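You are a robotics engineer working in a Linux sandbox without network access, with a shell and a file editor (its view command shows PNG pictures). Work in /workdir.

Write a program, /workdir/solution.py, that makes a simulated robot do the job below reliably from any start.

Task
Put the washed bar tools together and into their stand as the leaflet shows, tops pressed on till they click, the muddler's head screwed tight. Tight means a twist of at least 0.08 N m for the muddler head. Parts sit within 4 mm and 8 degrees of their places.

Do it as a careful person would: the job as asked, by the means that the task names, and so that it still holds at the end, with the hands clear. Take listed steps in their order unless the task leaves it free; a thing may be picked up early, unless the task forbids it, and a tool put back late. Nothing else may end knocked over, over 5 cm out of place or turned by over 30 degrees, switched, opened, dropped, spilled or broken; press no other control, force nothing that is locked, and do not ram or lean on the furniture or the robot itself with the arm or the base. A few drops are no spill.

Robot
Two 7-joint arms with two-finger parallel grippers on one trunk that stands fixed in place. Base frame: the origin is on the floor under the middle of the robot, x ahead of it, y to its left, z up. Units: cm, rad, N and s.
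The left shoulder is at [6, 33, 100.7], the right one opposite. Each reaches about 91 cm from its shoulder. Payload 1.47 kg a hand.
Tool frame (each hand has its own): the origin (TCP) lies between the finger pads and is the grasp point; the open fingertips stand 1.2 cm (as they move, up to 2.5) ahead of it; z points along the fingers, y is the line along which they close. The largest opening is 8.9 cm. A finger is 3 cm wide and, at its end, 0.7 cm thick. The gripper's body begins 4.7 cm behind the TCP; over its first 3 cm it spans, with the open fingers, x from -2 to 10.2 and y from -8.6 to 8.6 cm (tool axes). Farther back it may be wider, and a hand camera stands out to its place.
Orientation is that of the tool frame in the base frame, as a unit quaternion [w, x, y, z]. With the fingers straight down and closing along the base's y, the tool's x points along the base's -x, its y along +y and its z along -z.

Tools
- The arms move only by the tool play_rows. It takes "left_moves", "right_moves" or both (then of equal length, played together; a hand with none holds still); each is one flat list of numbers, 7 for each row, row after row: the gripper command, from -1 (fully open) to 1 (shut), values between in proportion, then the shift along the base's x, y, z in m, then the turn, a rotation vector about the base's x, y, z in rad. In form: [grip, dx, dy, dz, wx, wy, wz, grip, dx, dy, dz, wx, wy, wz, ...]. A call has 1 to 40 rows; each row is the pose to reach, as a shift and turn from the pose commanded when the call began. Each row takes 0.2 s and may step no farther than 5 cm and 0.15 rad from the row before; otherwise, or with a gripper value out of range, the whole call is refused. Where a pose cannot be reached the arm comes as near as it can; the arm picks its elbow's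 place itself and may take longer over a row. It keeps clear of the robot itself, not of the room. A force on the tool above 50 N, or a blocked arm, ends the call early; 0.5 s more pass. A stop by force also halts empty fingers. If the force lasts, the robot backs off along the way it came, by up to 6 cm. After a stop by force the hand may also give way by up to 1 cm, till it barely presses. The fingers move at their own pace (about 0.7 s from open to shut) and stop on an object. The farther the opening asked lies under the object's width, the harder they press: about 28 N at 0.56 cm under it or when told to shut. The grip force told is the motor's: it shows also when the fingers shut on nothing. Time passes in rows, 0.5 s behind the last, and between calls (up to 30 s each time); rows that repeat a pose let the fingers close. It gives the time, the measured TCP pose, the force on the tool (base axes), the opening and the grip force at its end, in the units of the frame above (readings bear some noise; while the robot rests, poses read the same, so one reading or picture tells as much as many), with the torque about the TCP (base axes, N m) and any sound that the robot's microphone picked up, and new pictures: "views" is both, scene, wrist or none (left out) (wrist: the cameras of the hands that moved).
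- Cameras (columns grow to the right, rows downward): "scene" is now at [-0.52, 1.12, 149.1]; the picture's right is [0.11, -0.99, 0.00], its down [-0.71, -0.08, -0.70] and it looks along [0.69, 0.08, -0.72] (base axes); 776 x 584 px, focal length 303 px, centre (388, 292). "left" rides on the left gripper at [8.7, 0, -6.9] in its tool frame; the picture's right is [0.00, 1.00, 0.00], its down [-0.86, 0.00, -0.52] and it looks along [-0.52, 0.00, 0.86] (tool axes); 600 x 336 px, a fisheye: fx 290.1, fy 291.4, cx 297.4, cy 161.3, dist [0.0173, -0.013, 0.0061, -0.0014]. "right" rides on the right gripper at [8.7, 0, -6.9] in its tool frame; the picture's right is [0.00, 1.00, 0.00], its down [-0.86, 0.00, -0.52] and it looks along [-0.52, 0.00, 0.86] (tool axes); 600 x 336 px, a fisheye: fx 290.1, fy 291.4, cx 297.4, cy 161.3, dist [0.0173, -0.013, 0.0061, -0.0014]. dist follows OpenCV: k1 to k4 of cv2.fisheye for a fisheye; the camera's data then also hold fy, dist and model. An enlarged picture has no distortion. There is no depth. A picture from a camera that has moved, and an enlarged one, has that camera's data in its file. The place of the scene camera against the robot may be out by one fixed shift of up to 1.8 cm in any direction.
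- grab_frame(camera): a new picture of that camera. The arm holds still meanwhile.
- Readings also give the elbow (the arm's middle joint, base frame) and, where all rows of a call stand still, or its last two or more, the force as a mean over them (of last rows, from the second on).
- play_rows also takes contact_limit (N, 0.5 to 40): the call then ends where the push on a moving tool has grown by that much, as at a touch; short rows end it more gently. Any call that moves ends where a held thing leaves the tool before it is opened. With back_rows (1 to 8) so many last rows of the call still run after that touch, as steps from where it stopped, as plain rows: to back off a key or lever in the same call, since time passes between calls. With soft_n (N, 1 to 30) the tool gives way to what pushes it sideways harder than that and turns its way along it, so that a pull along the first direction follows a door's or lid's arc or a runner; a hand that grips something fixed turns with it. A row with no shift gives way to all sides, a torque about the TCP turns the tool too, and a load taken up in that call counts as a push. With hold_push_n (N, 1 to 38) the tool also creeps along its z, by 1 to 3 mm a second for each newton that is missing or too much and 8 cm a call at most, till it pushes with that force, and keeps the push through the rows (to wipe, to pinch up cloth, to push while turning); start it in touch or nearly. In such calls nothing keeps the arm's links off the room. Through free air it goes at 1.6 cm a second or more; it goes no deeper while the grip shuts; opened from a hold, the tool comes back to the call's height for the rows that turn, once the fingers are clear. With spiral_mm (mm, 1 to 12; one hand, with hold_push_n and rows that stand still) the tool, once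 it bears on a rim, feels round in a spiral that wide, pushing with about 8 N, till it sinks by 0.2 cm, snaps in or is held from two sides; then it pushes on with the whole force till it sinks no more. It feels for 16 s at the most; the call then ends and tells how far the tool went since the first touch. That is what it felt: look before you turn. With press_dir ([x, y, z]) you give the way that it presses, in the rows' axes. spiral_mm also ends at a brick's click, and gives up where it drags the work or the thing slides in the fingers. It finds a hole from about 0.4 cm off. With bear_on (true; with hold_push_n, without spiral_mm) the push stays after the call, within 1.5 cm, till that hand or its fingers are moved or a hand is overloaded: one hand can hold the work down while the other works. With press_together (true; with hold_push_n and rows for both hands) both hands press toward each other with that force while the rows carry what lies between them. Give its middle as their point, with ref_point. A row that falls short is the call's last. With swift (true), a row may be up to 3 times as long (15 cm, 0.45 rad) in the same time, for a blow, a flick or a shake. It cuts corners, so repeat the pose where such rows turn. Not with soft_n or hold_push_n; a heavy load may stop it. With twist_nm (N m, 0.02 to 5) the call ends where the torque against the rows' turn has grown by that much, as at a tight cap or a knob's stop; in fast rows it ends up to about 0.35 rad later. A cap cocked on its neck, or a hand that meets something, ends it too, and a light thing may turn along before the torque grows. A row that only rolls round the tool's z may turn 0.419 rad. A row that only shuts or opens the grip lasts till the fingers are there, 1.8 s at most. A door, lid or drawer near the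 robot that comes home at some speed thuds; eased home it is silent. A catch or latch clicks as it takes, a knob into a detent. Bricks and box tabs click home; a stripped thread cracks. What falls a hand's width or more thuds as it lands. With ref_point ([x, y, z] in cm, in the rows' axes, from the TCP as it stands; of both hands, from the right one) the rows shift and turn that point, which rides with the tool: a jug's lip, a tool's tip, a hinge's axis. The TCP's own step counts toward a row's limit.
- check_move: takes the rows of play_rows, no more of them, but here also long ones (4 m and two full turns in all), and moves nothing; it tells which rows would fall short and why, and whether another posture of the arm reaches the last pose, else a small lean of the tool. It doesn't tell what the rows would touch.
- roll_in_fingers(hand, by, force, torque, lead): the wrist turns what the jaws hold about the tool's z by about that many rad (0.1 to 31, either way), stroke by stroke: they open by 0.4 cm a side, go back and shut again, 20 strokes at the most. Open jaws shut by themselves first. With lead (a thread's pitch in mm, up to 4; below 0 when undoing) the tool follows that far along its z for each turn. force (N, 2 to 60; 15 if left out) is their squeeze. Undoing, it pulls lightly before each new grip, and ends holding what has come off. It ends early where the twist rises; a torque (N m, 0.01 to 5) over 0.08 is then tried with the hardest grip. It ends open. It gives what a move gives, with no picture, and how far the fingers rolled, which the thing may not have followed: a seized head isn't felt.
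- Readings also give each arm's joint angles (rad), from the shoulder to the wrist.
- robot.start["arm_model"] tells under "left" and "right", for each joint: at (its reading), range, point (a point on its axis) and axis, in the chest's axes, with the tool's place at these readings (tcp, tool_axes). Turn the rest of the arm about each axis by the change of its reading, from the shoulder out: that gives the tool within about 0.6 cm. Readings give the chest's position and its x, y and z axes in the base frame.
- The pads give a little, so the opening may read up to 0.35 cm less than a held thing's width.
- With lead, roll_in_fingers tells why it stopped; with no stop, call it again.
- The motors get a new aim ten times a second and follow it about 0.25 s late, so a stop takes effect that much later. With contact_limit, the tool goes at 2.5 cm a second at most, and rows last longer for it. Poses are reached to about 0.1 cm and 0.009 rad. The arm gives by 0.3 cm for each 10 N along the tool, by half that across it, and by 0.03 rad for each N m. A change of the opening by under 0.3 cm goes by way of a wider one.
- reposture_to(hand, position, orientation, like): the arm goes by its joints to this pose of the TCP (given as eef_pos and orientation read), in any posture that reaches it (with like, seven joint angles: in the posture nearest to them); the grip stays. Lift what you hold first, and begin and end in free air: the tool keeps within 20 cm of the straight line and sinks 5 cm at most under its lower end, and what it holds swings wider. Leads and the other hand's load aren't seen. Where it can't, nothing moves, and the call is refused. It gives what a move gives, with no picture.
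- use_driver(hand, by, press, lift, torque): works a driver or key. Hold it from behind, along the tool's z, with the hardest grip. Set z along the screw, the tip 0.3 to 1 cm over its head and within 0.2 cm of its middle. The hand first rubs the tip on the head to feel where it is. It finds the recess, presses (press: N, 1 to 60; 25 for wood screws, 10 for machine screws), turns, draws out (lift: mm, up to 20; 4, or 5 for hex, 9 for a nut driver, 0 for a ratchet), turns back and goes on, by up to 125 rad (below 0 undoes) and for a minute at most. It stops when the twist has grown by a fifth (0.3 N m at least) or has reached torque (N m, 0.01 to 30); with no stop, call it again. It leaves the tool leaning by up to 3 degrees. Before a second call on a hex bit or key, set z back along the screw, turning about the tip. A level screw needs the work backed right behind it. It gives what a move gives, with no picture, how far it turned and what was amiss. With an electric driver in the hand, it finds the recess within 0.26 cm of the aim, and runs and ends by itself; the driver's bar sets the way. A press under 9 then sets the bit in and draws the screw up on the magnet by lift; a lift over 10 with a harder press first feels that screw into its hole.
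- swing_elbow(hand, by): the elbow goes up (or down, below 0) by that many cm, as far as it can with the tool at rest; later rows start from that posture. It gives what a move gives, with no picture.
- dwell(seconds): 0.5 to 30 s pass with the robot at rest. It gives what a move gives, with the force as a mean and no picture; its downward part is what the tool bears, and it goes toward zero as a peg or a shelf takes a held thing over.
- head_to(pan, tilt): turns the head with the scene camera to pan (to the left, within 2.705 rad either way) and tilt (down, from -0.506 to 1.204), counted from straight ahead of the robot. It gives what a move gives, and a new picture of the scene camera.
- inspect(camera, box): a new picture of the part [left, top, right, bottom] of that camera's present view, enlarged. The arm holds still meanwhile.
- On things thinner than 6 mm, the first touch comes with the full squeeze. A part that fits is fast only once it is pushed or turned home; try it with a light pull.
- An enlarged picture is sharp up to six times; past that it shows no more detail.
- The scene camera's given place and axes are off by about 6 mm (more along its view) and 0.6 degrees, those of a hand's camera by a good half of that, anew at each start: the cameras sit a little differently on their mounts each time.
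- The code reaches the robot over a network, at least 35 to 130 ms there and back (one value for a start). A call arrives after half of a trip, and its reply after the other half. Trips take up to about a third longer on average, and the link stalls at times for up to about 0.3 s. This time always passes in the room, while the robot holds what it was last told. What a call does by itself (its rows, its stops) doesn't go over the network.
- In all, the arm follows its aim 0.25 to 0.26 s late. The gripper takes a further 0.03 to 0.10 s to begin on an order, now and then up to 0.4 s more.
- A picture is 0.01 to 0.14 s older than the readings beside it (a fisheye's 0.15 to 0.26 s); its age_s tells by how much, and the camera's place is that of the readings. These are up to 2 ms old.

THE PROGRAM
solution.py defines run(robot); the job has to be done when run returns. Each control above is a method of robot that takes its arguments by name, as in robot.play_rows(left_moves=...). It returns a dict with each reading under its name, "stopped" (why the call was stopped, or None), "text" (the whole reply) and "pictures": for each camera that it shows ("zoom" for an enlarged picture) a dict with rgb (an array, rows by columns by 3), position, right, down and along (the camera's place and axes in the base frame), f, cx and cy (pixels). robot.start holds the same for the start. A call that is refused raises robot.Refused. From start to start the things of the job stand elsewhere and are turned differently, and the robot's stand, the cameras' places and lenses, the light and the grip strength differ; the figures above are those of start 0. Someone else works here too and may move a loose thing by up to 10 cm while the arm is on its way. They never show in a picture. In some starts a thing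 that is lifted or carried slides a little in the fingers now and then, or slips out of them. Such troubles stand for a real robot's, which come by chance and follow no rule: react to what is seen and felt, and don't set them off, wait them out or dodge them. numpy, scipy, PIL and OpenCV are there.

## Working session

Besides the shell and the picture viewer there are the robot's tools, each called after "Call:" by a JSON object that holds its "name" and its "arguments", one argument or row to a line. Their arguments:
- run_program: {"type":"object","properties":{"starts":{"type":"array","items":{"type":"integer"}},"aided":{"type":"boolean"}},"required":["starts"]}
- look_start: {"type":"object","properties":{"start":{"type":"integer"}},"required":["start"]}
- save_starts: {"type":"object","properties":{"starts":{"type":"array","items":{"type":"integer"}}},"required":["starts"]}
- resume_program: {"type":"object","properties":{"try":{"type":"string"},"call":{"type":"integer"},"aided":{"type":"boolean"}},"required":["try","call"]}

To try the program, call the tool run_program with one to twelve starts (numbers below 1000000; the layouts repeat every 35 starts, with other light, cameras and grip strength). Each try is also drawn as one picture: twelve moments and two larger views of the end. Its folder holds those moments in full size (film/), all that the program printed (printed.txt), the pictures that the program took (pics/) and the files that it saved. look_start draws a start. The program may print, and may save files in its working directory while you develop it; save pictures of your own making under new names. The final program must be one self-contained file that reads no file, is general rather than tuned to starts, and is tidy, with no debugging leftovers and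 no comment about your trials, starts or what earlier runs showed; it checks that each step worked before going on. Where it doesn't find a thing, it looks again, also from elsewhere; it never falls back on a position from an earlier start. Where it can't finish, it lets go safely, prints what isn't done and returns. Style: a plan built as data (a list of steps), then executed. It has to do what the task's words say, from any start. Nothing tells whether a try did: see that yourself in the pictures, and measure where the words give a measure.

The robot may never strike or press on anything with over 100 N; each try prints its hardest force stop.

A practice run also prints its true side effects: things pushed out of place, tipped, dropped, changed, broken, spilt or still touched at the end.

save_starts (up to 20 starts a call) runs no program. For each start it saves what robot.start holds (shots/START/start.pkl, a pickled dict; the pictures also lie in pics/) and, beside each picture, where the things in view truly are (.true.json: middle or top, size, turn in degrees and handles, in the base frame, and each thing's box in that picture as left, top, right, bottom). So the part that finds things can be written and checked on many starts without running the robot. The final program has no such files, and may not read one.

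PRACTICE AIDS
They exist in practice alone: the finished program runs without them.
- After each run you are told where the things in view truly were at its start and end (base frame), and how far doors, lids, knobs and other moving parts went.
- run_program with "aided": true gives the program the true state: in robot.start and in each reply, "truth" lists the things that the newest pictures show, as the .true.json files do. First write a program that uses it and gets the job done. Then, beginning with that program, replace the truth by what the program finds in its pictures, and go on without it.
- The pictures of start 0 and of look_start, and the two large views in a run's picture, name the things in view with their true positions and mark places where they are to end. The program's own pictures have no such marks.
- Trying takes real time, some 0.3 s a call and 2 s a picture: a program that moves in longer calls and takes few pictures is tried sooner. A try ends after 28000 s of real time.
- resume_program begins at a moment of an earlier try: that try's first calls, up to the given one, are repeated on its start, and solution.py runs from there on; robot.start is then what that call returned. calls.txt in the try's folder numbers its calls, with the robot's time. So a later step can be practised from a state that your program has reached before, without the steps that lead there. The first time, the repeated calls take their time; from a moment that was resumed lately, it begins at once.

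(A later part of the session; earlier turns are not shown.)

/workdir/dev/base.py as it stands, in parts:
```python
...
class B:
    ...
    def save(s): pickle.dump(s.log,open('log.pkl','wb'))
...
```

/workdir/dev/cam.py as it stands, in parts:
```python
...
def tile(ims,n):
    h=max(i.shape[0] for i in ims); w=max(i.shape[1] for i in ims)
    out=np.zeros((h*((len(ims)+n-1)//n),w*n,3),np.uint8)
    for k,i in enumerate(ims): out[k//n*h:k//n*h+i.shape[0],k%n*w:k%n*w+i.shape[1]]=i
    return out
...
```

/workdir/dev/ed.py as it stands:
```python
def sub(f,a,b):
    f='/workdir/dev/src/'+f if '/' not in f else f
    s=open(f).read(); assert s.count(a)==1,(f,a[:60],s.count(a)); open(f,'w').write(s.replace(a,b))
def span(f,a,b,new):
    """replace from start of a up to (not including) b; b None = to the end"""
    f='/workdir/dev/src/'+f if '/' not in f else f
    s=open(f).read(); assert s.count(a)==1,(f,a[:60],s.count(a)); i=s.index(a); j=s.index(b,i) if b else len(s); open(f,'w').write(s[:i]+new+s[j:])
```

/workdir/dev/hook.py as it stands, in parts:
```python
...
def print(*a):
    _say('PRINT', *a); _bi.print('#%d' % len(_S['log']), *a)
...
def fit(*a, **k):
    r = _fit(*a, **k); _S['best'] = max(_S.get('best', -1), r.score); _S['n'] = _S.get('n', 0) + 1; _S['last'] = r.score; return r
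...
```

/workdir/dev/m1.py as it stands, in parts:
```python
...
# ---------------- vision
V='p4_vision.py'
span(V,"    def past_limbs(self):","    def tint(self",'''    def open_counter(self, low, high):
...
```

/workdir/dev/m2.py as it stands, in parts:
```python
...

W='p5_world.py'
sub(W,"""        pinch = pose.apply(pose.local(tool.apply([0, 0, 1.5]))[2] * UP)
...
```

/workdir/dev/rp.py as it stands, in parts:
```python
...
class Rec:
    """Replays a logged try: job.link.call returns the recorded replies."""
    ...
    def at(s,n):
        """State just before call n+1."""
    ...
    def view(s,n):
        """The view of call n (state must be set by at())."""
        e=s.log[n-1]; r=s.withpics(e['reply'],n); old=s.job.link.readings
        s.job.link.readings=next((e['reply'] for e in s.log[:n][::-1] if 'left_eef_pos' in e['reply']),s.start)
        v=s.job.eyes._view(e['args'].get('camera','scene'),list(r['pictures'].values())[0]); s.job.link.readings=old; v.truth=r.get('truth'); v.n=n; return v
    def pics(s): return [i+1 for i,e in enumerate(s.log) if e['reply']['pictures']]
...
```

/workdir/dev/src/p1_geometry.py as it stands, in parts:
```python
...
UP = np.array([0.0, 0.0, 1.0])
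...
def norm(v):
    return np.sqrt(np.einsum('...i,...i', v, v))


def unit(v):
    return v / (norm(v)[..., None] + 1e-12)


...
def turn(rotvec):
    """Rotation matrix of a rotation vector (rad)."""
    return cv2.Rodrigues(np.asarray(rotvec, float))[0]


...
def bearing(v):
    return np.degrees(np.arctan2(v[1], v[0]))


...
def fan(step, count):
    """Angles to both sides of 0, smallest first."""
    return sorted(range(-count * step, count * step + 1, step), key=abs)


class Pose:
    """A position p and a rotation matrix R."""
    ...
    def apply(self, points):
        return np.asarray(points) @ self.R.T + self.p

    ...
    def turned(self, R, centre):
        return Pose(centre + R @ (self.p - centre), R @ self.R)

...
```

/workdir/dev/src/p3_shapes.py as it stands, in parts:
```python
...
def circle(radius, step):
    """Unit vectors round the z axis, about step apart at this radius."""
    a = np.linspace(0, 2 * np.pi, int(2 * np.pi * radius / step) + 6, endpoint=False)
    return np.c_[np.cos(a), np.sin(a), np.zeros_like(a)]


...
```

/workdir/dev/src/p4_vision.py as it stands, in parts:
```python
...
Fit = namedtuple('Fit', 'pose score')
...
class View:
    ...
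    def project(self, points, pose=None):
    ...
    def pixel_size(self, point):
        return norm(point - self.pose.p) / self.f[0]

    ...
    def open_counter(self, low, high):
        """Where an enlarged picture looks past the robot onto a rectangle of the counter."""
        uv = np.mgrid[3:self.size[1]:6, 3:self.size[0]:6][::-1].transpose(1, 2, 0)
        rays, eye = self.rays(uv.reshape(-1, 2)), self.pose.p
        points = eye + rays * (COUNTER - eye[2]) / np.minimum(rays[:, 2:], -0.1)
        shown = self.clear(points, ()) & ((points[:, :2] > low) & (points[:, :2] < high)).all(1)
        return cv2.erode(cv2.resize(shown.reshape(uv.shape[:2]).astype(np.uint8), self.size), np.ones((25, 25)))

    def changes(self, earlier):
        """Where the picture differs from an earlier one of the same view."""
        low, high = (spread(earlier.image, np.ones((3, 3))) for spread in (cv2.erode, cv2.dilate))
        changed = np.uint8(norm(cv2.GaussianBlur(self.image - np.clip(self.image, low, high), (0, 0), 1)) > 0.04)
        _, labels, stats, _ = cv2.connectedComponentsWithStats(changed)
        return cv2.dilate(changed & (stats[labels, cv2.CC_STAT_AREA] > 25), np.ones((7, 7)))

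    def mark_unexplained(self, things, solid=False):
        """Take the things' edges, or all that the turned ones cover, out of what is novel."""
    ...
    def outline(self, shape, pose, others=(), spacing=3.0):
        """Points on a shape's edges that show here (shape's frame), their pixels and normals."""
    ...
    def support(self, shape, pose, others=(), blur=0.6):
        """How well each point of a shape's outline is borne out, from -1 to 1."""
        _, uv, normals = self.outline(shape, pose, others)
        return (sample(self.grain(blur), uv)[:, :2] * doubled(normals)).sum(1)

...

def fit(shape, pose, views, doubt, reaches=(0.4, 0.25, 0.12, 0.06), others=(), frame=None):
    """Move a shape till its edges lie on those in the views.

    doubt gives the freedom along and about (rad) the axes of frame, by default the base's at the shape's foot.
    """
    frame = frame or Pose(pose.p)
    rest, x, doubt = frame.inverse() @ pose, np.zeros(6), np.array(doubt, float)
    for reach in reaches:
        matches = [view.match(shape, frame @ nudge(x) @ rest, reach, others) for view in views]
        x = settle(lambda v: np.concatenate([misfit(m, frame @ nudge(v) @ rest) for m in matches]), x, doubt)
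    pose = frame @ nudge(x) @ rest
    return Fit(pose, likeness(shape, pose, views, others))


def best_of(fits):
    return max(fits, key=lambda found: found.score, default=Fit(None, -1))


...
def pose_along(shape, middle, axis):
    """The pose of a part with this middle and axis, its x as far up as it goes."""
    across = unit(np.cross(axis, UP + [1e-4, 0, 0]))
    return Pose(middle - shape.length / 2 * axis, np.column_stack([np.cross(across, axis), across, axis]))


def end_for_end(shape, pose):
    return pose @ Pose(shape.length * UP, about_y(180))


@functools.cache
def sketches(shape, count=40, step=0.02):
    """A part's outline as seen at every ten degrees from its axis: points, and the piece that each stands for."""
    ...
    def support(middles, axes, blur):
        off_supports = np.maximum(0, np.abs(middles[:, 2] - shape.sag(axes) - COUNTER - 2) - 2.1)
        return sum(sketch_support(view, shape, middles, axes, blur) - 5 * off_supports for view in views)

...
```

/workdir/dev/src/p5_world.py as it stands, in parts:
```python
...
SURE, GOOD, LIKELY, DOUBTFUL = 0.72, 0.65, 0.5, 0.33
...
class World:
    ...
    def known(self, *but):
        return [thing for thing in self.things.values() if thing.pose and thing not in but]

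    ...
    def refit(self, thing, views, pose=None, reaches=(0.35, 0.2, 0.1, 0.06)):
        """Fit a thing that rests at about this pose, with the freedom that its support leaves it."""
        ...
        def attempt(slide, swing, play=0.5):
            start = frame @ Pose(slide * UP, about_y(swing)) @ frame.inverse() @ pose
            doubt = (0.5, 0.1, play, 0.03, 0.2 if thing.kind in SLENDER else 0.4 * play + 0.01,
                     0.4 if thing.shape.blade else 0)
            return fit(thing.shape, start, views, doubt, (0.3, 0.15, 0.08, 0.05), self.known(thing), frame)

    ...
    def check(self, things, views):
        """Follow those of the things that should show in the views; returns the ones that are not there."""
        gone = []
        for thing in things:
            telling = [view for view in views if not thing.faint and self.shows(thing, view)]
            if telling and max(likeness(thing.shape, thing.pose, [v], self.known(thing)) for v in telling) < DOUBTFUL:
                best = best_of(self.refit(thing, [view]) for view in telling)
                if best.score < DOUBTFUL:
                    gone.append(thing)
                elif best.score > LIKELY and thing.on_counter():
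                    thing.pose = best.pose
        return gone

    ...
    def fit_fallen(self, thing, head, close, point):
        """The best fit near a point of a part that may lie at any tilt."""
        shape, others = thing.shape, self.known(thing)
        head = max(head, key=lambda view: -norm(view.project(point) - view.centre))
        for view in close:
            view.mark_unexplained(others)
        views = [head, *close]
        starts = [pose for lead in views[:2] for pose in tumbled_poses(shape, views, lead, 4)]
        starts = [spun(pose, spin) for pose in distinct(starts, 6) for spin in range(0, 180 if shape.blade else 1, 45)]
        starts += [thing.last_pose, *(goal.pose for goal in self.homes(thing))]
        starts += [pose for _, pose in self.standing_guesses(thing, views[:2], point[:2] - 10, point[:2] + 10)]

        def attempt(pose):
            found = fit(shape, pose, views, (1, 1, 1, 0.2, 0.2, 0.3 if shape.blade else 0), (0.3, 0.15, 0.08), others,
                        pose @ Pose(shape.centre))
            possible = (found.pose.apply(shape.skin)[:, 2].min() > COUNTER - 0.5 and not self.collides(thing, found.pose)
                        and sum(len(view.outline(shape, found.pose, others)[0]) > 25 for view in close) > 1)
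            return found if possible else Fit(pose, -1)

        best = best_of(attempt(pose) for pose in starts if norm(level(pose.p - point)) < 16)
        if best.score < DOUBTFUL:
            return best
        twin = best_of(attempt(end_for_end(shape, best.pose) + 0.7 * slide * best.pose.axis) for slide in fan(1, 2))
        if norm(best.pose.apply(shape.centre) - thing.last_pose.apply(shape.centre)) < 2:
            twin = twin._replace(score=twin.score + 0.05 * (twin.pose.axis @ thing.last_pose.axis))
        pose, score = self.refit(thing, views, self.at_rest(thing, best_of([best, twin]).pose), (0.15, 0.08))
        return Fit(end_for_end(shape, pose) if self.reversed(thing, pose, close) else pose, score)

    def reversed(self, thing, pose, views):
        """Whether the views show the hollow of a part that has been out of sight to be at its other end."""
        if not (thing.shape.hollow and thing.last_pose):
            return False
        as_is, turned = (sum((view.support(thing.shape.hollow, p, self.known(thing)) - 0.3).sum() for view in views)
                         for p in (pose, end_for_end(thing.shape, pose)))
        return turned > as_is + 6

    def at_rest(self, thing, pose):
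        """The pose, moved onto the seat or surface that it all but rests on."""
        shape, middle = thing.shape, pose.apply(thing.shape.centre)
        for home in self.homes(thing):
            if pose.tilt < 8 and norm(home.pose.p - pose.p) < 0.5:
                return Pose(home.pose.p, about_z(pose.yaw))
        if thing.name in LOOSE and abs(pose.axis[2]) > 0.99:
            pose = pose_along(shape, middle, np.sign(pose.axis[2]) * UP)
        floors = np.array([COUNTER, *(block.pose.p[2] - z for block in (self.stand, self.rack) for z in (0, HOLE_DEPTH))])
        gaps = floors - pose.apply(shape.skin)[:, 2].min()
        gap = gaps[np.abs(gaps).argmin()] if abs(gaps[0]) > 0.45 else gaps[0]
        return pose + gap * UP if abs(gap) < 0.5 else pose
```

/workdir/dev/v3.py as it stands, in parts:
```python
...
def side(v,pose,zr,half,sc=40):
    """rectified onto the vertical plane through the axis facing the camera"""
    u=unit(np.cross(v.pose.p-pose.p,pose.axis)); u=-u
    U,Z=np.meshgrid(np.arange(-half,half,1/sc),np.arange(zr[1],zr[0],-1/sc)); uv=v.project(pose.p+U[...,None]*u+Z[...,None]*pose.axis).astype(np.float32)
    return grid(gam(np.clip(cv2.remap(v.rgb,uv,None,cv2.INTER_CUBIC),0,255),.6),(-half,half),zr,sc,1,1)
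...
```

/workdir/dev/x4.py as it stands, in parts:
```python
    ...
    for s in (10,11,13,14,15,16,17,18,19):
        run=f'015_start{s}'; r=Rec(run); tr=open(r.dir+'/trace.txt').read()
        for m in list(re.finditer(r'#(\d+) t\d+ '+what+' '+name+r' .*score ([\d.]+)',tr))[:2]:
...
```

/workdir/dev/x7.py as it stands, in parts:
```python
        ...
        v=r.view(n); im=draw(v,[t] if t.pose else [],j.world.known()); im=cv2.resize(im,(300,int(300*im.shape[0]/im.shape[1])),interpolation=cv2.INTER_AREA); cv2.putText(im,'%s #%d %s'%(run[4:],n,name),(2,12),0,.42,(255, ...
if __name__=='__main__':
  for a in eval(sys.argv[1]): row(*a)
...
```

```bash
cd /workdir/dev; cat > _e.py <<'EOF'
from ed import *
sub('p4_vision.py','''@functools.cache
def sketches(''','''def laid_flat(shape, pose):
    """The poses near this one in which a part would lie on a level surface."""
    hull = cv2.convexHull(np.float32([*zip(shape.r, shape.z)]))[:, 0]
    tilts = [bearing(side) for side in np.diff(hull, axis=0, append=hull[:1]) if side[1] > 0.8]
    return [pose.turned(turn(np.radians(tilt - pose.tilt) * unit(np.cross(UP, pose.axis))), pose.apply(shape.centre))
            for tilt in tilts if abs(tilt - pose.tilt) < 18]


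@functools.cache
def sketches(''')
sub('p5_world.py','''        pose, score = self.refit(thing, views, self.at_rest(thing, best_of([best, twin]).pose), (0.15, 0.08))
''','''        pose = best_of([best, twin]).pose
        free, *flat = (self.refit(thing, views, self.at_rest(thing, start), (0.15, 0.08))
                       for start in (pose, *laid_flat(shape, pose)))
        pose, score = best_of(flat) if best_of(flat).score > free.score - 0.05 else free
''')
EOF
python3 _e.py; rm _e.py
cat > y1.py <<'EOF'
from rp import *
import re
def redo(run,k=0,only=None):
    r=Rec(run); tr=open(r.dir+'/trace.txt').read()
    ms=list(re.finditer(r'#(\d+) t\d+ fit_fallen (.*?) at \[(.*?)\] views (\d+): (.*)',tr))
    for i,m in enumerate(ms):
        n=int(m[1])
        if only and n not in only: continue
        name=m[2]; point=np.array([float(x) for x in m[3].split()]); nv=int(m[4])
        j=r.at(n); w=j.world; t=w[name]
        for b in (w.stand,w.rack): b.anchor=b.pose
        last=[e['snap']['things'][name] for e in r.log[:n] if e['snap']['things'][name]][-1]; t.pose=None; t.last_pose=Pose(*last)
        P=[x for x in r.pics() if x<=n]
        close=[r.view(x) for x in [x for x in P if r.log[x-1]['args'].get('camera')!='scene'][-nv:]]
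        sc=[x for x in r.pics() if r.log[x-1]['name']=='inspect' and r.log[x-1]['args'].get('camera')=='scene']
        first=[r.view(x) for x in sc[:2]]; head=[r.view(x) for x in [x for x in sc if x<=n][-2:]]
        area=w.area(6)
        for v,f in zip(head,first): v.novel=v.changes(f)&v.open_counter(*area)&f.open_counter(*area)
        for v in head: v.mark_unexplained(w.known(),solid=True)
        for v in close: v.novel=v.open_counter(*area)
        t0=time.time(); f=w.fit_fallen(t,head,close,point)
        print(run,n,name,'was',m[5],'| now',f.pose and (f.pose.p.round(2),round(f.pose.tilt,1)),round(f.score,2),'%.0fs'%(time.time()-t0),flush=True)
        yield r,t,f,head,close
if __name__=='__main__':
    for run,only in eval(sys.argv[1]): list(redo(run,only=only))
EOF
grep -h fit_fallen ../runs/017_start15/trace.txt | head -4; grep -h fit_fallen ../runs/017_start18/trace.txt ../runs/017_start14/trace.txt ../runs/017_start10/trace.txt ../runs/017_start12/trace.txt| cut -c1-140
```

```text
#82 t144 fit_fallen handle at [55.6 21.3 82.5] views 3: [55.79 16.11 86.11] tilt 114.5 yaw -74 score 0.60 (8s)
#93 t171 fit_fallen handle at [56.1 14.2 82.5] views 3: [52.66 26.99 80.99] tilt 65.9 yaw -254 score 0.59 (10s)
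#106 t200 fit_fallen handle at [47.2 17.5 82.5] views 3: [55.69 16.13 86.17] tilt 114.8 yaw -75 score 0.38 (7s)
#131 t267 fit_fallen handle at [55.5 21.3 82.5] views 3: [55.82 16.10 86.09] tilt 114.4 yaw -74 score 0.59 (8s)
#81 t150 fit_fallen handle at [67.1  7.5 82.5] views 3: [62.42 7.06 80.00] tilt 0.0 yaw 0 score 0.86 (8s)
#146 t265 fit_fallen head at [51.9 -5.5 82.5] views 3: [53.98 -4.85 81.33] tilt 87.3 yaw -145 score 0.56 (8s)
#157 t291 fit_fallen head at [52.7  4.2 82.5] views 3: [51.45 -6.15 81.87] tilt 104.2 yaw -153 score 0.67 (7s)
#316 t500 fit_fallen head at [ 64.  -13.4  82.5] views 3: [61.76 -11.90 85.07] tilt 79.0 yaw -130 score 0.64 (12s)
#327 t525 fit_fallen head at [ 65.9 -14.4  82.5] views 3: [60.03 -13.80 85.63] tilt 103.0 yaw -134 score 0.75 (10s)
#407 t685 fit_fallen large thimble at [45.2  5.5 82.5] views 3: [44.35 2.44 81.69] tilt 89.4 yaw -116 score 0.77 (7s)
#82 t146 fit_fallen small thimble at [46.7  1.1 82.5] views 3: [45.08 -0.11 81.34] tilt 90.4 yaw -156 score 0.83 (15s)
#155 t305 fit_fallen small thimble at [45.3  4.3 82.5] views 3: [43.59 3.11 81.30] tilt 90.0 yaw -156 score 0.87 (14s)
#222 t431 fit_fallen pick 1 at [ 46.2 -10.3  82.5] views 3: [43.30 -10.56 80.93] tilt 92.3 yaw -180 score 0.79 (15s)
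#256 t505 fit_fallen pick 2 at [ 40.8 -21.1  82.5] views 3: [43.94 -25.65 80.17] tilt 86.9 yaw -68 score 0.73 (12s)
#291 t582 fit_fallen pick 2 at [ 40.6 -21.1  82.5] views 3: [43.90 -25.83 80.15] tilt 86.7 yaw -67 score 0.74 (10s)
#326 t662 fit_fallen pick 2 at [ 40.6 -21.1  82.5] views 3: [43.88 -25.78 80.19] tilt 87.0 yaw -66 score 0.70 (7s)
#361 t743 fit_fallen pick 2 at [ 40.5 -21.2  82.5] views 3: [43.77 -25.77 80.15] tilt 86.7 yaw -67 score 0.71 (8s)
#396 t823 fit_fallen pick 2 at [ 40.3 -21.1  82.5] views 3: [43.64 -25.79 80.16] tilt 86.8 yaw -66 score 0.72 (7s)
#431 t901 fit_fallen pick 2 at [ 40.3 -21.2  82.5] views 3: [43.57 -25.77 80.16] tilt 86.8 yaw -66 score 0.71 (7s)
#478 t1005 fit_fallen pick 2 at [ 40.2 -21.1  82.5] views 3: [43.41 -25.72 80.14] tilt 86.4 yaw -67 score 0.72 (8s)
#82 t146 fit_fallen reamer at [77.1 -5.9 82.5] views 3: [71.14 -5.31 80.80] tilt 0.3 yaw 0 score 0.56 (5s)
#93 t170 fit_fallen reamer at [71.2 -5.3 82.5] views 3: [71.13 -5.32 80.80] tilt 0.2 yaw 0 score 0.72 (4s)
#154 t277 fit_fallen bottle at [79.1 11.9 82.5] views 3: [71.31 10.93 84.00] tilt 0.2 yaw 0 score 0.76 (9s)
#214 t382 fit_fallen pourer at [71.3  3.4 82.5] views 3: [69.65 2.10 84.46] tilt 68.1 yaw -37 score 0.55 (8s)
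#225 t408 fit_fallen pourer at [70.4  6.2 82.5] views 3: [69.68 2.13 84.44] tilt 67.3 yaw -36 score 0.51 (8s)
#236 t436 fit_fallen pourer at [71.3  3.4 82.5] views 3: [69.62 2.10 84.47] tilt 68.3 yaw -37 score 0.57 (7s)
#247 t462 fit_fallen pourer at [70.4  6.2 82.5] views 3: [69.70 2.11 84.44] tilt 67.5 yaw -36 score 0.51 (11s)
#83 t155 fit_fallen stirrer 2 at [ 74.1 -18.2  82.5] views 3: [64.46 -23.00 84.29] tilt 90.9 yaw 36 score 0.86 (13s)
#118 t232 fit_fallen julep at [ 68.6 -20.3  82.5] views 3: [80.07 -9.49 81.68] tilt 86.0 yaw 26 score 0.50 (10s)
#129 t260 fit_fallen julep at [82.3 -3.  82.5] views 3: [80.05 -8.65 81.04] tilt 91.9 yaw -122 score 0.30 (11s)
#140 t287 fit_fallen julep at [87.5 50.3 82.5] views 3: [88.54 49.22 81.77] tilt 93.6 yaw -4 score 0.26 (10s)
#151 t313 fit_fallen julep at [ 74.1 -17.6  82.5] views 3: [80.53 -9.43 80.53] tilt 79.2 yaw 64 score 0.39 (8s)
#162 t341 fit_fallen julep at [ 68.6 -20.3  82.5] views 3: [80.23 -9.77 80.96] tilt 90.5 yaw -109 score 0.32 (14s)
#173 t368 fit_fallen julep at [82.3 -3.  82.5] views 3: [80.69 -9.66 80.37] tilt 75.5 yaw 70 score 0.28 (9s)
#184 t396 fit_fallen julep at [87.5 50.3 82.5] views 3: [88.50 49.24 81.72] tilt 93.4 yaw -4 score 0.26 (10s)
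#195 t422 fit_fallen julep at [ 74.1 -17.6  82.5] views 3: [79.89 -9.60 81.32] tilt 77.7 yaw 71 score 0.35 (8s)
#280 t561 fit_fallen julep at [ 68.6 -20.5  82.5] views 3: [62.25 -11.41 80.22] tilt 4.0 yaw 2 score 0.02 (7s)
#291 t588 fit_fallen julep at [83.5 -2.9 82.5] views 3: [83.21 -1.15 81.47] tilt 95.5 yaw 71 score 0.38 (17s)
#302 t620 fit_fallen julep at [80.8 49.2 82.5] views 3: [70.18 52.88 83.58] tilt 96.1 yaw -185 score 0.30 (10s)
#313 t647 fit_fallen julep at [ 74.1 -17.6  82.5] views 3: [78.71 -9.67 82.91] tilt 84.6 yaw -46 score 0.38 (8s)
```

```bash
cd /workdir/dev; export OMP_NUM_THREADS=1; (python3 y1.py "[('017_start15',(82,93,131)),('017_start18',(146,157,316,327,407)),('017_start14',(82,222,256))]" > /tmp/o1 2>&1 &  python3 y1.py "[('017_start10',(214,225)),('016_start8',(142,)),('016_start6',(82,)),('016_start3',(82,95)),('016_start0',(177,)),('017_start11',(84,)),('017_start16',(104,195,273))]" > /tmp/o2 2>&1; wait); cat /tmp/o1 /tmp/o2
```

```text
017_start15 82 handle was [55.79 16.11 86.11] tilt 114.5 yaw -74 score 0.60 (8s) | now (array([55.79, 16.11, 86.11]), np.float64(114.5)) 0.6 9s
017_start15 93 handle was [52.66 26.99 80.99] tilt 65.9 yaw -254 score 0.59 (10s) | now (array([52.66, 26.99, 80.99]), np.float64(65.9)) 0.59 9s
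017_start15 131 handle was [55.82 16.10 86.09] tilt 114.4 yaw -74 score 0.59 (8s) | now (array([55.82, 16.1 , 86.09]), np.float64(114.4)) 0.59 8s
017_start18 146 head was [53.98 -4.85 81.33] tilt 87.3 yaw -145 score 0.56 (8s) | now (array([54.03, -4.84, 81.35]), np.float64(90.0)) 0.58 8s
017_start18 157 head was [51.45 -6.15 81.87] tilt 104.2 yaw -153 score 0.67 (7s) | now (array([51.45, -6.15, 81.87]), np.float64(104.2)) 0.67 7s
017_start18 316 head was [61.76 -11.90 85.07] tilt 79.0 yaw -130 score 0.64 (12s) | now (array([ 61.76, -11.9 ,  85.07]), np.float64(79.0)) 0.64 8s
017_start18 327 head was [60.03 -13.80 85.63] tilt 103.0 yaw -134 score 0.75 (10s) | now (array([ 60.03, -13.8 ,  85.63]), np.float64(103.0)) 0.75 8s
017_start18 407 large thimble was [44.35 2.44 81.69] tilt 89.4 yaw -116 score 0.77 (7s) | now (array([44.35,  2.43, 81.69]), np.float64(90.0)) 0.8 8s
017_start14 82 small thimble was [45.08 -0.11 81.34] tilt 90.4 yaw -156 score 0.83 (15s) | now (array([45.08, -0.12, 81.3 ]), np.float64(90.0)) 0.84 8s
017_start14 222 pick 1 was [43.30 -10.56 80.93] tilt 92.3 yaw -180 score 0.79 (15s) | now (array([ 43.29, -10.62,  80.59]), np.float64(90.0)) 0.8 8s
017_start14 256 pick 2 was [43.94 -25.65 80.17] tilt 86.9 yaw -68 score 0.73 (12s) | now (array([ 43.92, -25.66,  80.14]), np.float64(86.6)) 0.74 8s
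017_start10 214 pourer was [69.65 2.10 84.46] tilt 68.1 yaw -37 score 0.55 (8s) | now (array([69.64,  2.12, 84.43]), np.float64(66.9)) 0.55 9s
017_start10 225 pourer was [69.68 2.13 84.44] tilt 67.3 yaw -36 score 0.51 (8s) | now (array([69.67,  2.14, 84.43]), np.float64(66.9)) 0.51 8s
016_start8 142 top was [58.26 33.12 83.67] tilt 121.6 yaw -116 score 0.80 (20s) | now (array([58.28, 33.09, 83.51]), np.float64(119.0)) 0.83 8s
016_start6 82 body was [68.47 7.73 84.13] tilt 59.6 yaw -135 score 0.88 (16s) | now (array([68.47,  7.73, 84.13]), np.float64(59.6)) 0.88 8s
016_start3 82 body was [58.70 17.73 82.49] tilt 88.1 yaw 33 score 0.90 (12s) | now (array([58.69, 17.67, 82.27]), np.float64(86.7)) 0.92 8s
016_start3 95 handle was [54.52 18.83 81.09] tilt 90.0 yaw -18 score 0.70 (15s) | now (array([54.52, 18.83, 81.09]), np.float64(90.0)) 0.7 8s
016_start0 177 cap was [62.10 12.92 81.31] tilt 57.0 yaw 7 score 0.70 (8s) | now (array([60.35, 12.73, 82.45]), np.float64(122.9)) 0.7 8s
017_start11 84 stirrer 2 was [71.72 -2.35 84.39] tilt 81.1 yaw -131 score 0.75 (10s) | now (array([71.56, -2.31, 84.39]), np.float64(80.6)) 0.76 7s
017_start16 104 reamer was [57.06 -10.05 85.02] tilt 85.8 yaw -150 score 0.71 (7s) | now (array([ 61.18, -10.46,  80.86]), np.float64(0.8)) 0.03 8s
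017_start16 195 bottle was [59.02 23.16 81.92] tilt 90.2 yaw 29 score 0.67 (8s) | now (array([59.02, 23.15, 81.9 ]), np.float64(90.0)) 0.67 9s
017_start16 273 pourer was [44.17 -9.77 80.48] tilt 68.7 yaw -31 score 0.71 (15s) | now (array([44.15, -9.75, 80.43]), np.float64(66.9)) 0.71 9s
```

```bash
cd /workdir/dev; export OMP_NUM_THREADS=1; cat > y2.py <<'EOF'
from y1 import *
ims=[]
for run,only in (('017_start15',(82,)),('017_start18',(157,327)),('017_start16',(104,))):
  for r,t,f,head,close in redo(run,only=only):
    K=r.w.known(t)
    poses=[f.pose]
    if t.name=='handle': poses.append(fit(t.shape,pose_along(t.shape,f.pose.apply(t.shape.centre)+1.3*f.pose.axis,-f.pose.axis),close,(1,1,1,.2,.2,0),(.3,.15,.08),K).pose)
    if t.name=='reamer': poses=[Pose(*r.log[104]['snap']['things']['reamer'])]
    for p in poses:
        h=max(head,key=lambda v:-norm(v.project(p.p)-v.centre))
        ims+=[sup(v,t,K,pose=p,n=330,pad=1.4 if t.name!='head' else 2) for v in [h]+close]
save(tile(ims,4))
EOF
python3 y2.py
```

```text
017_start15 82 handle was [55.79 16.11 86.11] tilt 114.5 yaw -74 score 0.60 (8s) | now (array([55.79, 16.11, 86.11]), np.float64(114.5)) 0.6 8s
017_start18 157 head was [51.45 -6.15 81.87] tilt 104.2 yaw -153 score 0.67 (7s) | now (array([51.45, -6.15, 81.87]), np.float64(104.2)) 0.67 7s
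017_start18 327 head was [60.03 -13.80 85.63] tilt 103.0 yaw -134 score 0.75 (10s) | now (array([ 60.03, -13.8 ,  85.63]), np.float64(103.0)) 0.75 7s
017_start16 104 reamer was [57.06 -10.05 85.02] tilt 85.8 yaw -150 score 0.71 (7s) | now (array([ 61.18, -10.46,  80.86]), np.float64(0.8)) 0.03 7s
```

View /tmp/a.png

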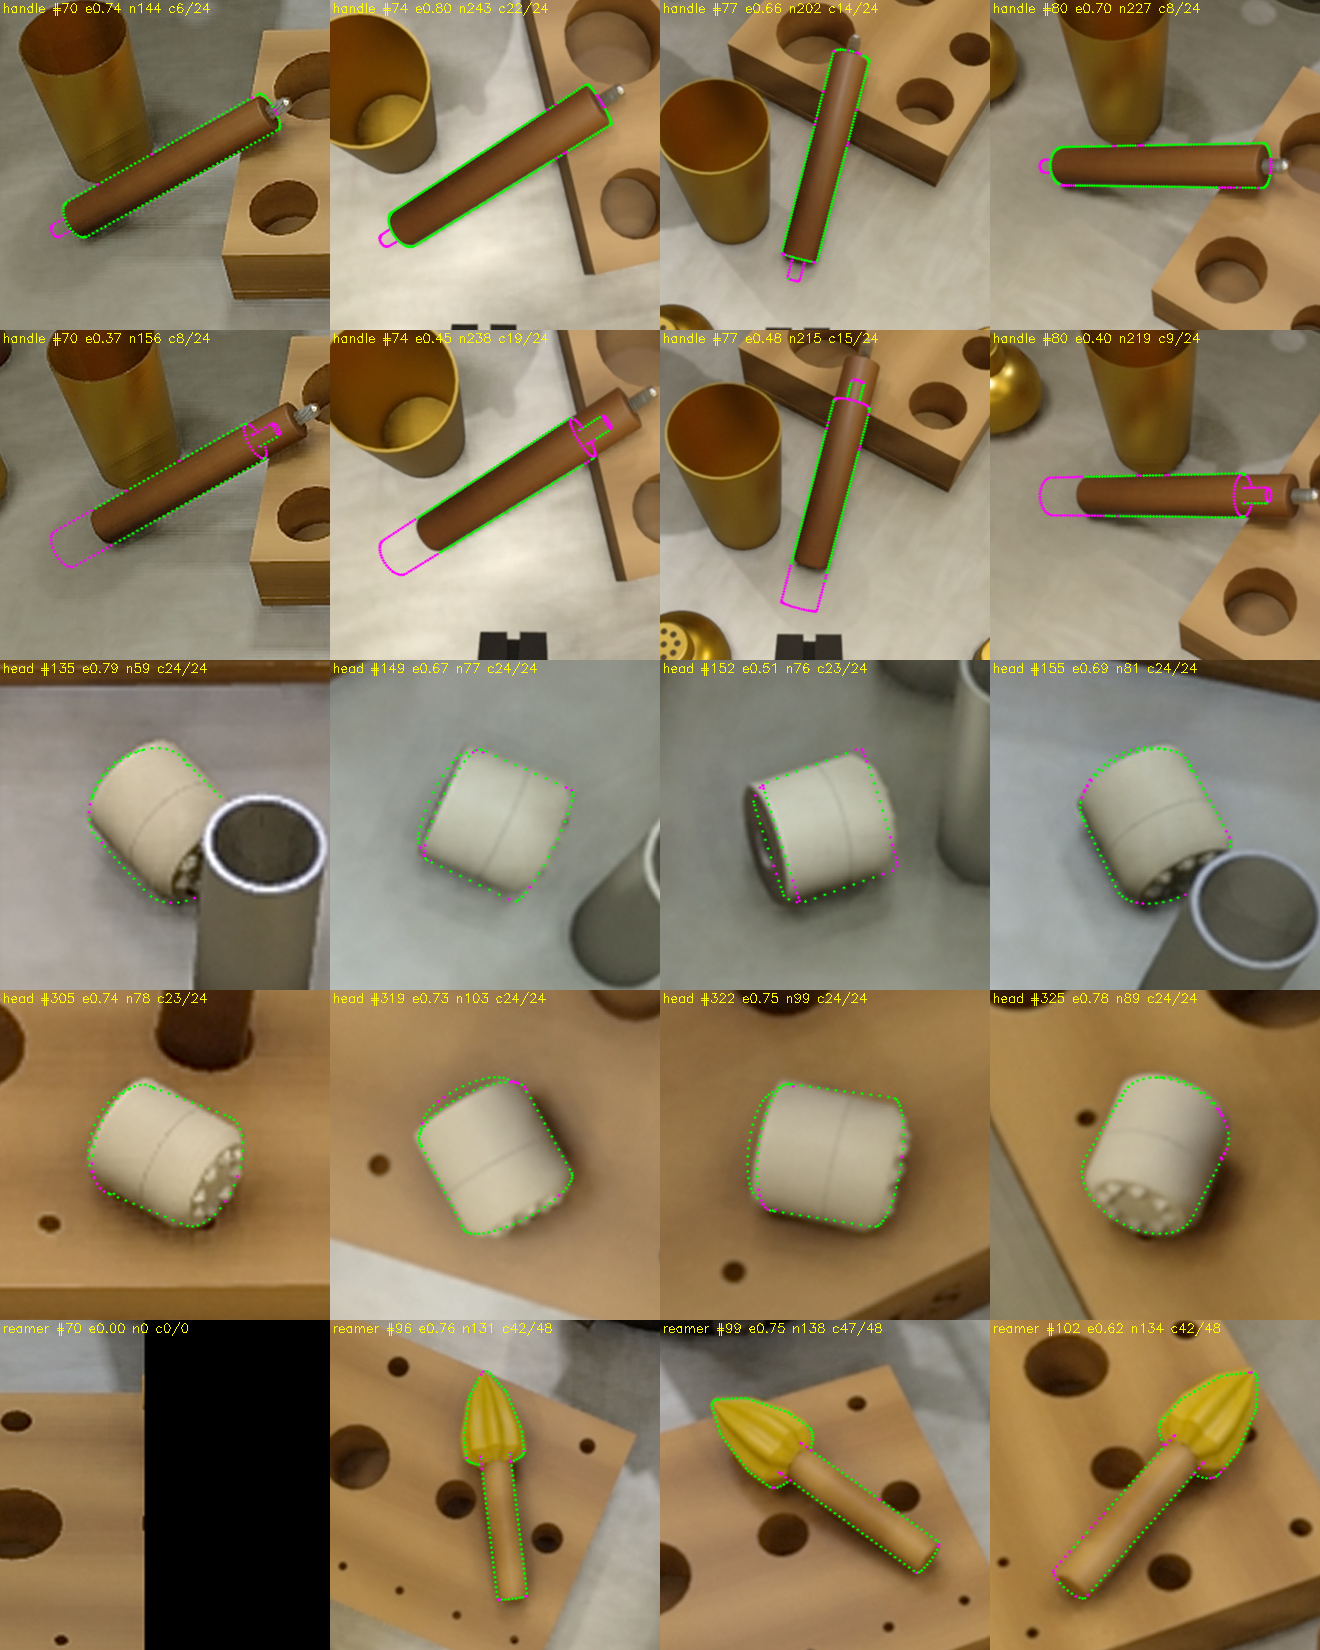

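```bash
cd /workdir/dev; export OMP_NUM_THREADS=1; cat > _e.py <<'EOF'
from ed import *
sub('p4_vision.py','''def fit(shape, pose, views''','''def evidence(shape, pose, views, others):
    """How much speaks for a shape's edges in all, less what speaks against them."""
    return sum((view.support(shape, pose, others) - 0.3).sum() for view in views)


def fit(shape, pose, views''')
span('p5_world.py','''        twin = best_of(attempt(end''','''    def at_rest(''','''        twin = best_of(attempt(end_for_end(shape, best.pose) + 0.7 * slide * best.pose.axis) for slide in fan(1, 2))
        options = []
        for pose in [found.pose for found in (best, twin) if found.score > DOUBTFUL]:
            stayed = norm(pose.apply(shape.centre) - thing.last_pose.apply(shape.centre)) < 2
            for start in (pose, *laid_flat(shape, pose)):
                found = self.refit(thing, views, self.at_rest(thing, start), (0.15, 0.08))
                weight = 1 + 0.15 * (start is not pose) + 0.1 * stayed * (pose.axis @ thing.last_pose.axis)
                options.append((weight * evidence(shape, found.pose, views, others), found))
        pose, score = max(options, key=lambda option: option[0])[1]
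        return Fit(end_for_end(shape, pose) if self.reversed(thing, pose, close) else pose, score)

    def reversed(self, thing, pose, views):
        """Whether the views show the hollow of a part that has been out of sight to be at its other end."""
        if not (thing.shape.hollow and thing.last_pose):
            return False
        as_is, turned = (evidence(thing.shape.hollow, p, views, self.known(thing))
                         for p in (pose, end_for_end(thing.shape, pose)))
        return turned > as_is + 6

''')
sub('p5_world.py','''        if best.score < DOUBTFUL:
            return best
        twin''','''        if best.score <= DOUBTFUL:
            return best
        twin''')
EOF
python3 _e.py; rm _e.py;  (python3 y1.py "[('017_start15',(82,93,131)),('017_start18',(146,157,316,327,407)),('017_start14',(82,222,256)),('017_start13',(81,)),('017_start17',(82,)),('016_start6',(144,206))]" > /tmp/o1 2>&1 &  python3 y1.py "[('017_start10',(93,154,214,225)),('016_start8',(142,)),('016_start6',(82,)),('016_start3',(82,95)),('016_start0',(177,)),('017_start11',(84,)),('017_start16',(195,273)),('016_start5',(118,192)),('017_start9',(82,176,233))]" > /tmp/o2 2>&1; wait); cat /tmp/o1 /tmp/o2
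```

```text
017_start15 82 handle was [55.79 16.11 86.11] tilt 114.5 yaw -74 score 0.60 (8s) | now (array([52.63, 26.99, 81.  ]), np.float64(65.9)) 0.55 8s
017_start15 93 handle was [52.66 26.99 80.99] tilt 65.9 yaw -254 score 0.59 (10s) | now (array([55.77, 16.1 , 86.09]), np.float64(114.4)) 0.56 8s
017_start15 131 handle was [55.82 16.10 86.09] tilt 114.4 yaw -74 score 0.59 (8s) | now (array([55.82, 16.1 , 86.09]), np.float64(114.4)) 0.59 9s
017_start18 146 head was [53.98 -4.85 81.33] tilt 87.3 yaw -145 score 0.56 (8s) | now (array([54.03, -4.84, 81.35]), np.float64(90.0)) 0.58 8s
017_start18 157 head was [51.45 -6.15 81.87] tilt 104.2 yaw -153 score 0.67 (7s) | now (array([51.45, -6.15, 81.87]), np.float64(104.2)) 0.67 8s
017_start18 316 head was [61.76 -11.90 85.07] tilt 79.0 yaw -130 score 0.64 (12s) | now (array([ 61.76, -11.9 ,  85.07]), np.float64(79.0)) 0.64 9s
017_start18 327 head was [60.03 -13.80 85.63] tilt 103.0 yaw -134 score 0.75 (10s) | now (array([ 60.03, -13.8 ,  85.63]), np.float64(103.0)) 0.75 9s
017_start18 407 large thimble was [44.35 2.44 81.69] tilt 89.4 yaw -116 score 0.77 (7s) | now (array([44.35,  2.43, 81.69]), np.float64(90.0)) 0.8 9s
017_start14 82 small thimble was [45.08 -0.11 81.34] tilt 90.4 yaw -156 score 0.83 (15s) | now (array([45.08, -0.12, 81.3 ]), np.float64(90.0)) 0.84 9s
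017_start14 222 pick 1 was [43.30 -10.56 80.93] tilt 92.3 yaw -180 score 0.79 (15s) | now (array([ 43.29, -10.62,  80.59]), np.float64(90.0)) 0.8 8s
017_start14 256 pick 2 was [43.94 -25.65 80.17] tilt 86.9 yaw -68 score 0.73 (12s) | now (array([ 43.92, -25.66,  80.14]), np.float64(86.6)) 0.74 8s
017_start13 81 body was [61.75 15.52 82.26] tilt 86.5 yaw -96 score 0.92 (14s) | now (array([61.75, 15.52, 82.27]), np.float64(86.7)) 0.92 9s
017_start17 82 body was [59.60 -1.10 80.80] tilt 0.3 yaw -22 score 0.93 (15s) | now (array([59.6, -1.1, 80.8]), np.float64(0.3)) 0.93 9s
016_start6 144 top was [47.77 26.04 80.00] tilt 0.0 yaw 0 score 0.93 (10s) | now (array([47.77, 26.04, 80.  ]), np.float64(0.0)) 0.93 7s
016_start6 206 cap was [59.02 8.51 84.00] tilt 0.3 yaw -0 score 0.88 (8s) | now (array([59.01,  8.51, 84.  ]), np.float64(0.3)) 0.88 8s
017_start10 93 reamer was [71.13 -5.32 80.80] tilt 0.2 yaw 0 score 0.72 (4s) | now (array([71.13, -5.32, 80.8 ]), np.float64(0.2)) 0.72 5s
017_start10 154 bottle was [71.31 10.93 84.00] tilt 0.2 yaw 0 score 0.76 (9s) | now (array([71.31, 10.93, 84.  ]), np.float64(0.2)) 0.76 9s
017_start10 214 pourer was [69.65 2.10 84.46] tilt 68.1 yaw -37 score 0.55 (8s) | now (array([69.64,  2.12, 84.43]), np.float64(66.9)) 0.55 9s
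017_start10 225 pourer was [69.68 2.13 84.44] tilt 67.3 yaw -36 score 0.51 (8s) | now (array([69.67,  2.14, 84.43]), np.float64(66.9)) 0.51 9s
016_start8 142 top was [58.26 33.12 83.67] tilt 121.6 yaw -116 score 0.80 (20s) | now (array([58.28, 33.09, 83.51]), np.float64(119.0)) 0.83 9s
016_start6 82 body was [68.47 7.73 84.13] tilt 59.6 yaw -135 score 0.88 (16s) | now (array([68.47,  7.73, 84.13]), np.float64(59.6)) 0.88 9s
016_start3 82 body was [58.70 17.73 82.49] tilt 88.1 yaw 33 score 0.90 (12s) | now (array([58.69, 17.67, 82.27]), np.float64(86.7)) 0.92 8s
016_start3 95 handle was [54.52 18.83 81.09] tilt 90.0 yaw -18 score 0.70 (15s) | now (array([54.52, 18.83, 81.09]), np.float64(90.0)) 0.7 9s
016_start0 177 cap was [62.10 12.92 81.31] tilt 57.0 yaw 7 score 0.70 (8s) | now (array([60.35, 12.73, 82.45]), np.float64(122.9)) 0.7 8s
017_start11 84 stirrer 2 was [71.72 -2.35 84.39] tilt 81.1 yaw -131 score 0.75 (10s) | now (array([71.56, -2.31, 84.39]), np.float64(80.6)) 0.76 8s
017_start16 195 bottle was [59.02 23.16 81.92] tilt 90.2 yaw 29 score 0.67 (8s) | now (array([59.02, 23.15, 81.9 ]), np.float64(90.0)) 0.67 9s
017_start16 273 pourer was [44.17 -9.77 80.48] tilt 68.7 yaw -31 score 0.71 (15s) | now (array([44.15, -9.75, 80.43]), np.float64(66.9)) 0.71 9s
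016_start5 118 top was [55.43 36.35 80.00] tilt 0.0 yaw 0 score 0.89 (23s) | now (array([55.43, 36.35, 80.  ]), np.float64(0.0)) 0.89 9s
016_start5 192 cap was [90.48 47.80 80.00] tilt 0.0 yaw 0 score 0.90 (8s) | now (array([90.46, 47.79, 82.1 ]), np.float64(180.0)) 0.89 8s
017_start9 82 small thimble was [56.53 -16.37 85.13] tilt 90.3 yaw 14 score 0.77 (5s) | now (array([ 56.53, -16.37,  85.1 ]), np.float64(90.0)) 0.77 5s
017_start9 176 pick 1 was [56.54 -7.03 80.19] tilt 87.0 yaw 21 score 0.80 (13s) | now (array([56.54, -7.04, 80.14]), np.float64(86.6)) 0.79 8s
017_start9 233 pick 2 was [56.25 8.17 80.38] tilt 88.5 yaw -269 score 0.72 (10s) | now (array([56.28,  8.16, 80.14]), np.float64(86.6)) 0.73 8s
```

```bash
cd /workdir/dev; export OMP_NUM_THREADS=1; cat > y2.py <<'EOF'
from y1 import *
ims=[]
for r,t,f,head,close in redo('017_start15',only=(82,)):
    K=r.w.known(t); p=f.pose
    for v in close:
        ims.append(sup(v,t,K,pose=p,n=500,pad=1.1))
    for v in close:
        uv=v.project(p.apply([0,0,12.8])); sc=10; M=np.array([[sc,0,250-sc*uv[0]],[0,sc,250-sc*uv[1]]]); sc=500/(5/v.pixel_size(p.p)); M=np.array([[sc,0,250-sc*uv[0]],[0,sc,250-sc*uv[1]]])
        im=cv2.warpAffine(gam(v.rgb,.7),M,(500,500),flags=cv2.INTER_CUBIC)
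        for u,a in zip(v.outline(t.shape,p,K)[1]*sc+M[:,2],v.support(t.shape,p,K)): cv2.circle(im,(int(u[0]),int(u[1])),2,(0,255,0) if a>.4 else (255,0,255),-1)
        ims.append(im)
save(tile(ims,3))
EOF
python3 y2.py
```

```text
017_start15 82 handle was [55.79 16.11 86.11] tilt 114.5 yaw -74 score 0.60 (8s) | now (array([52.63, 26.99, 81.  ]), np.float64(65.9)) 0.55 9s
```

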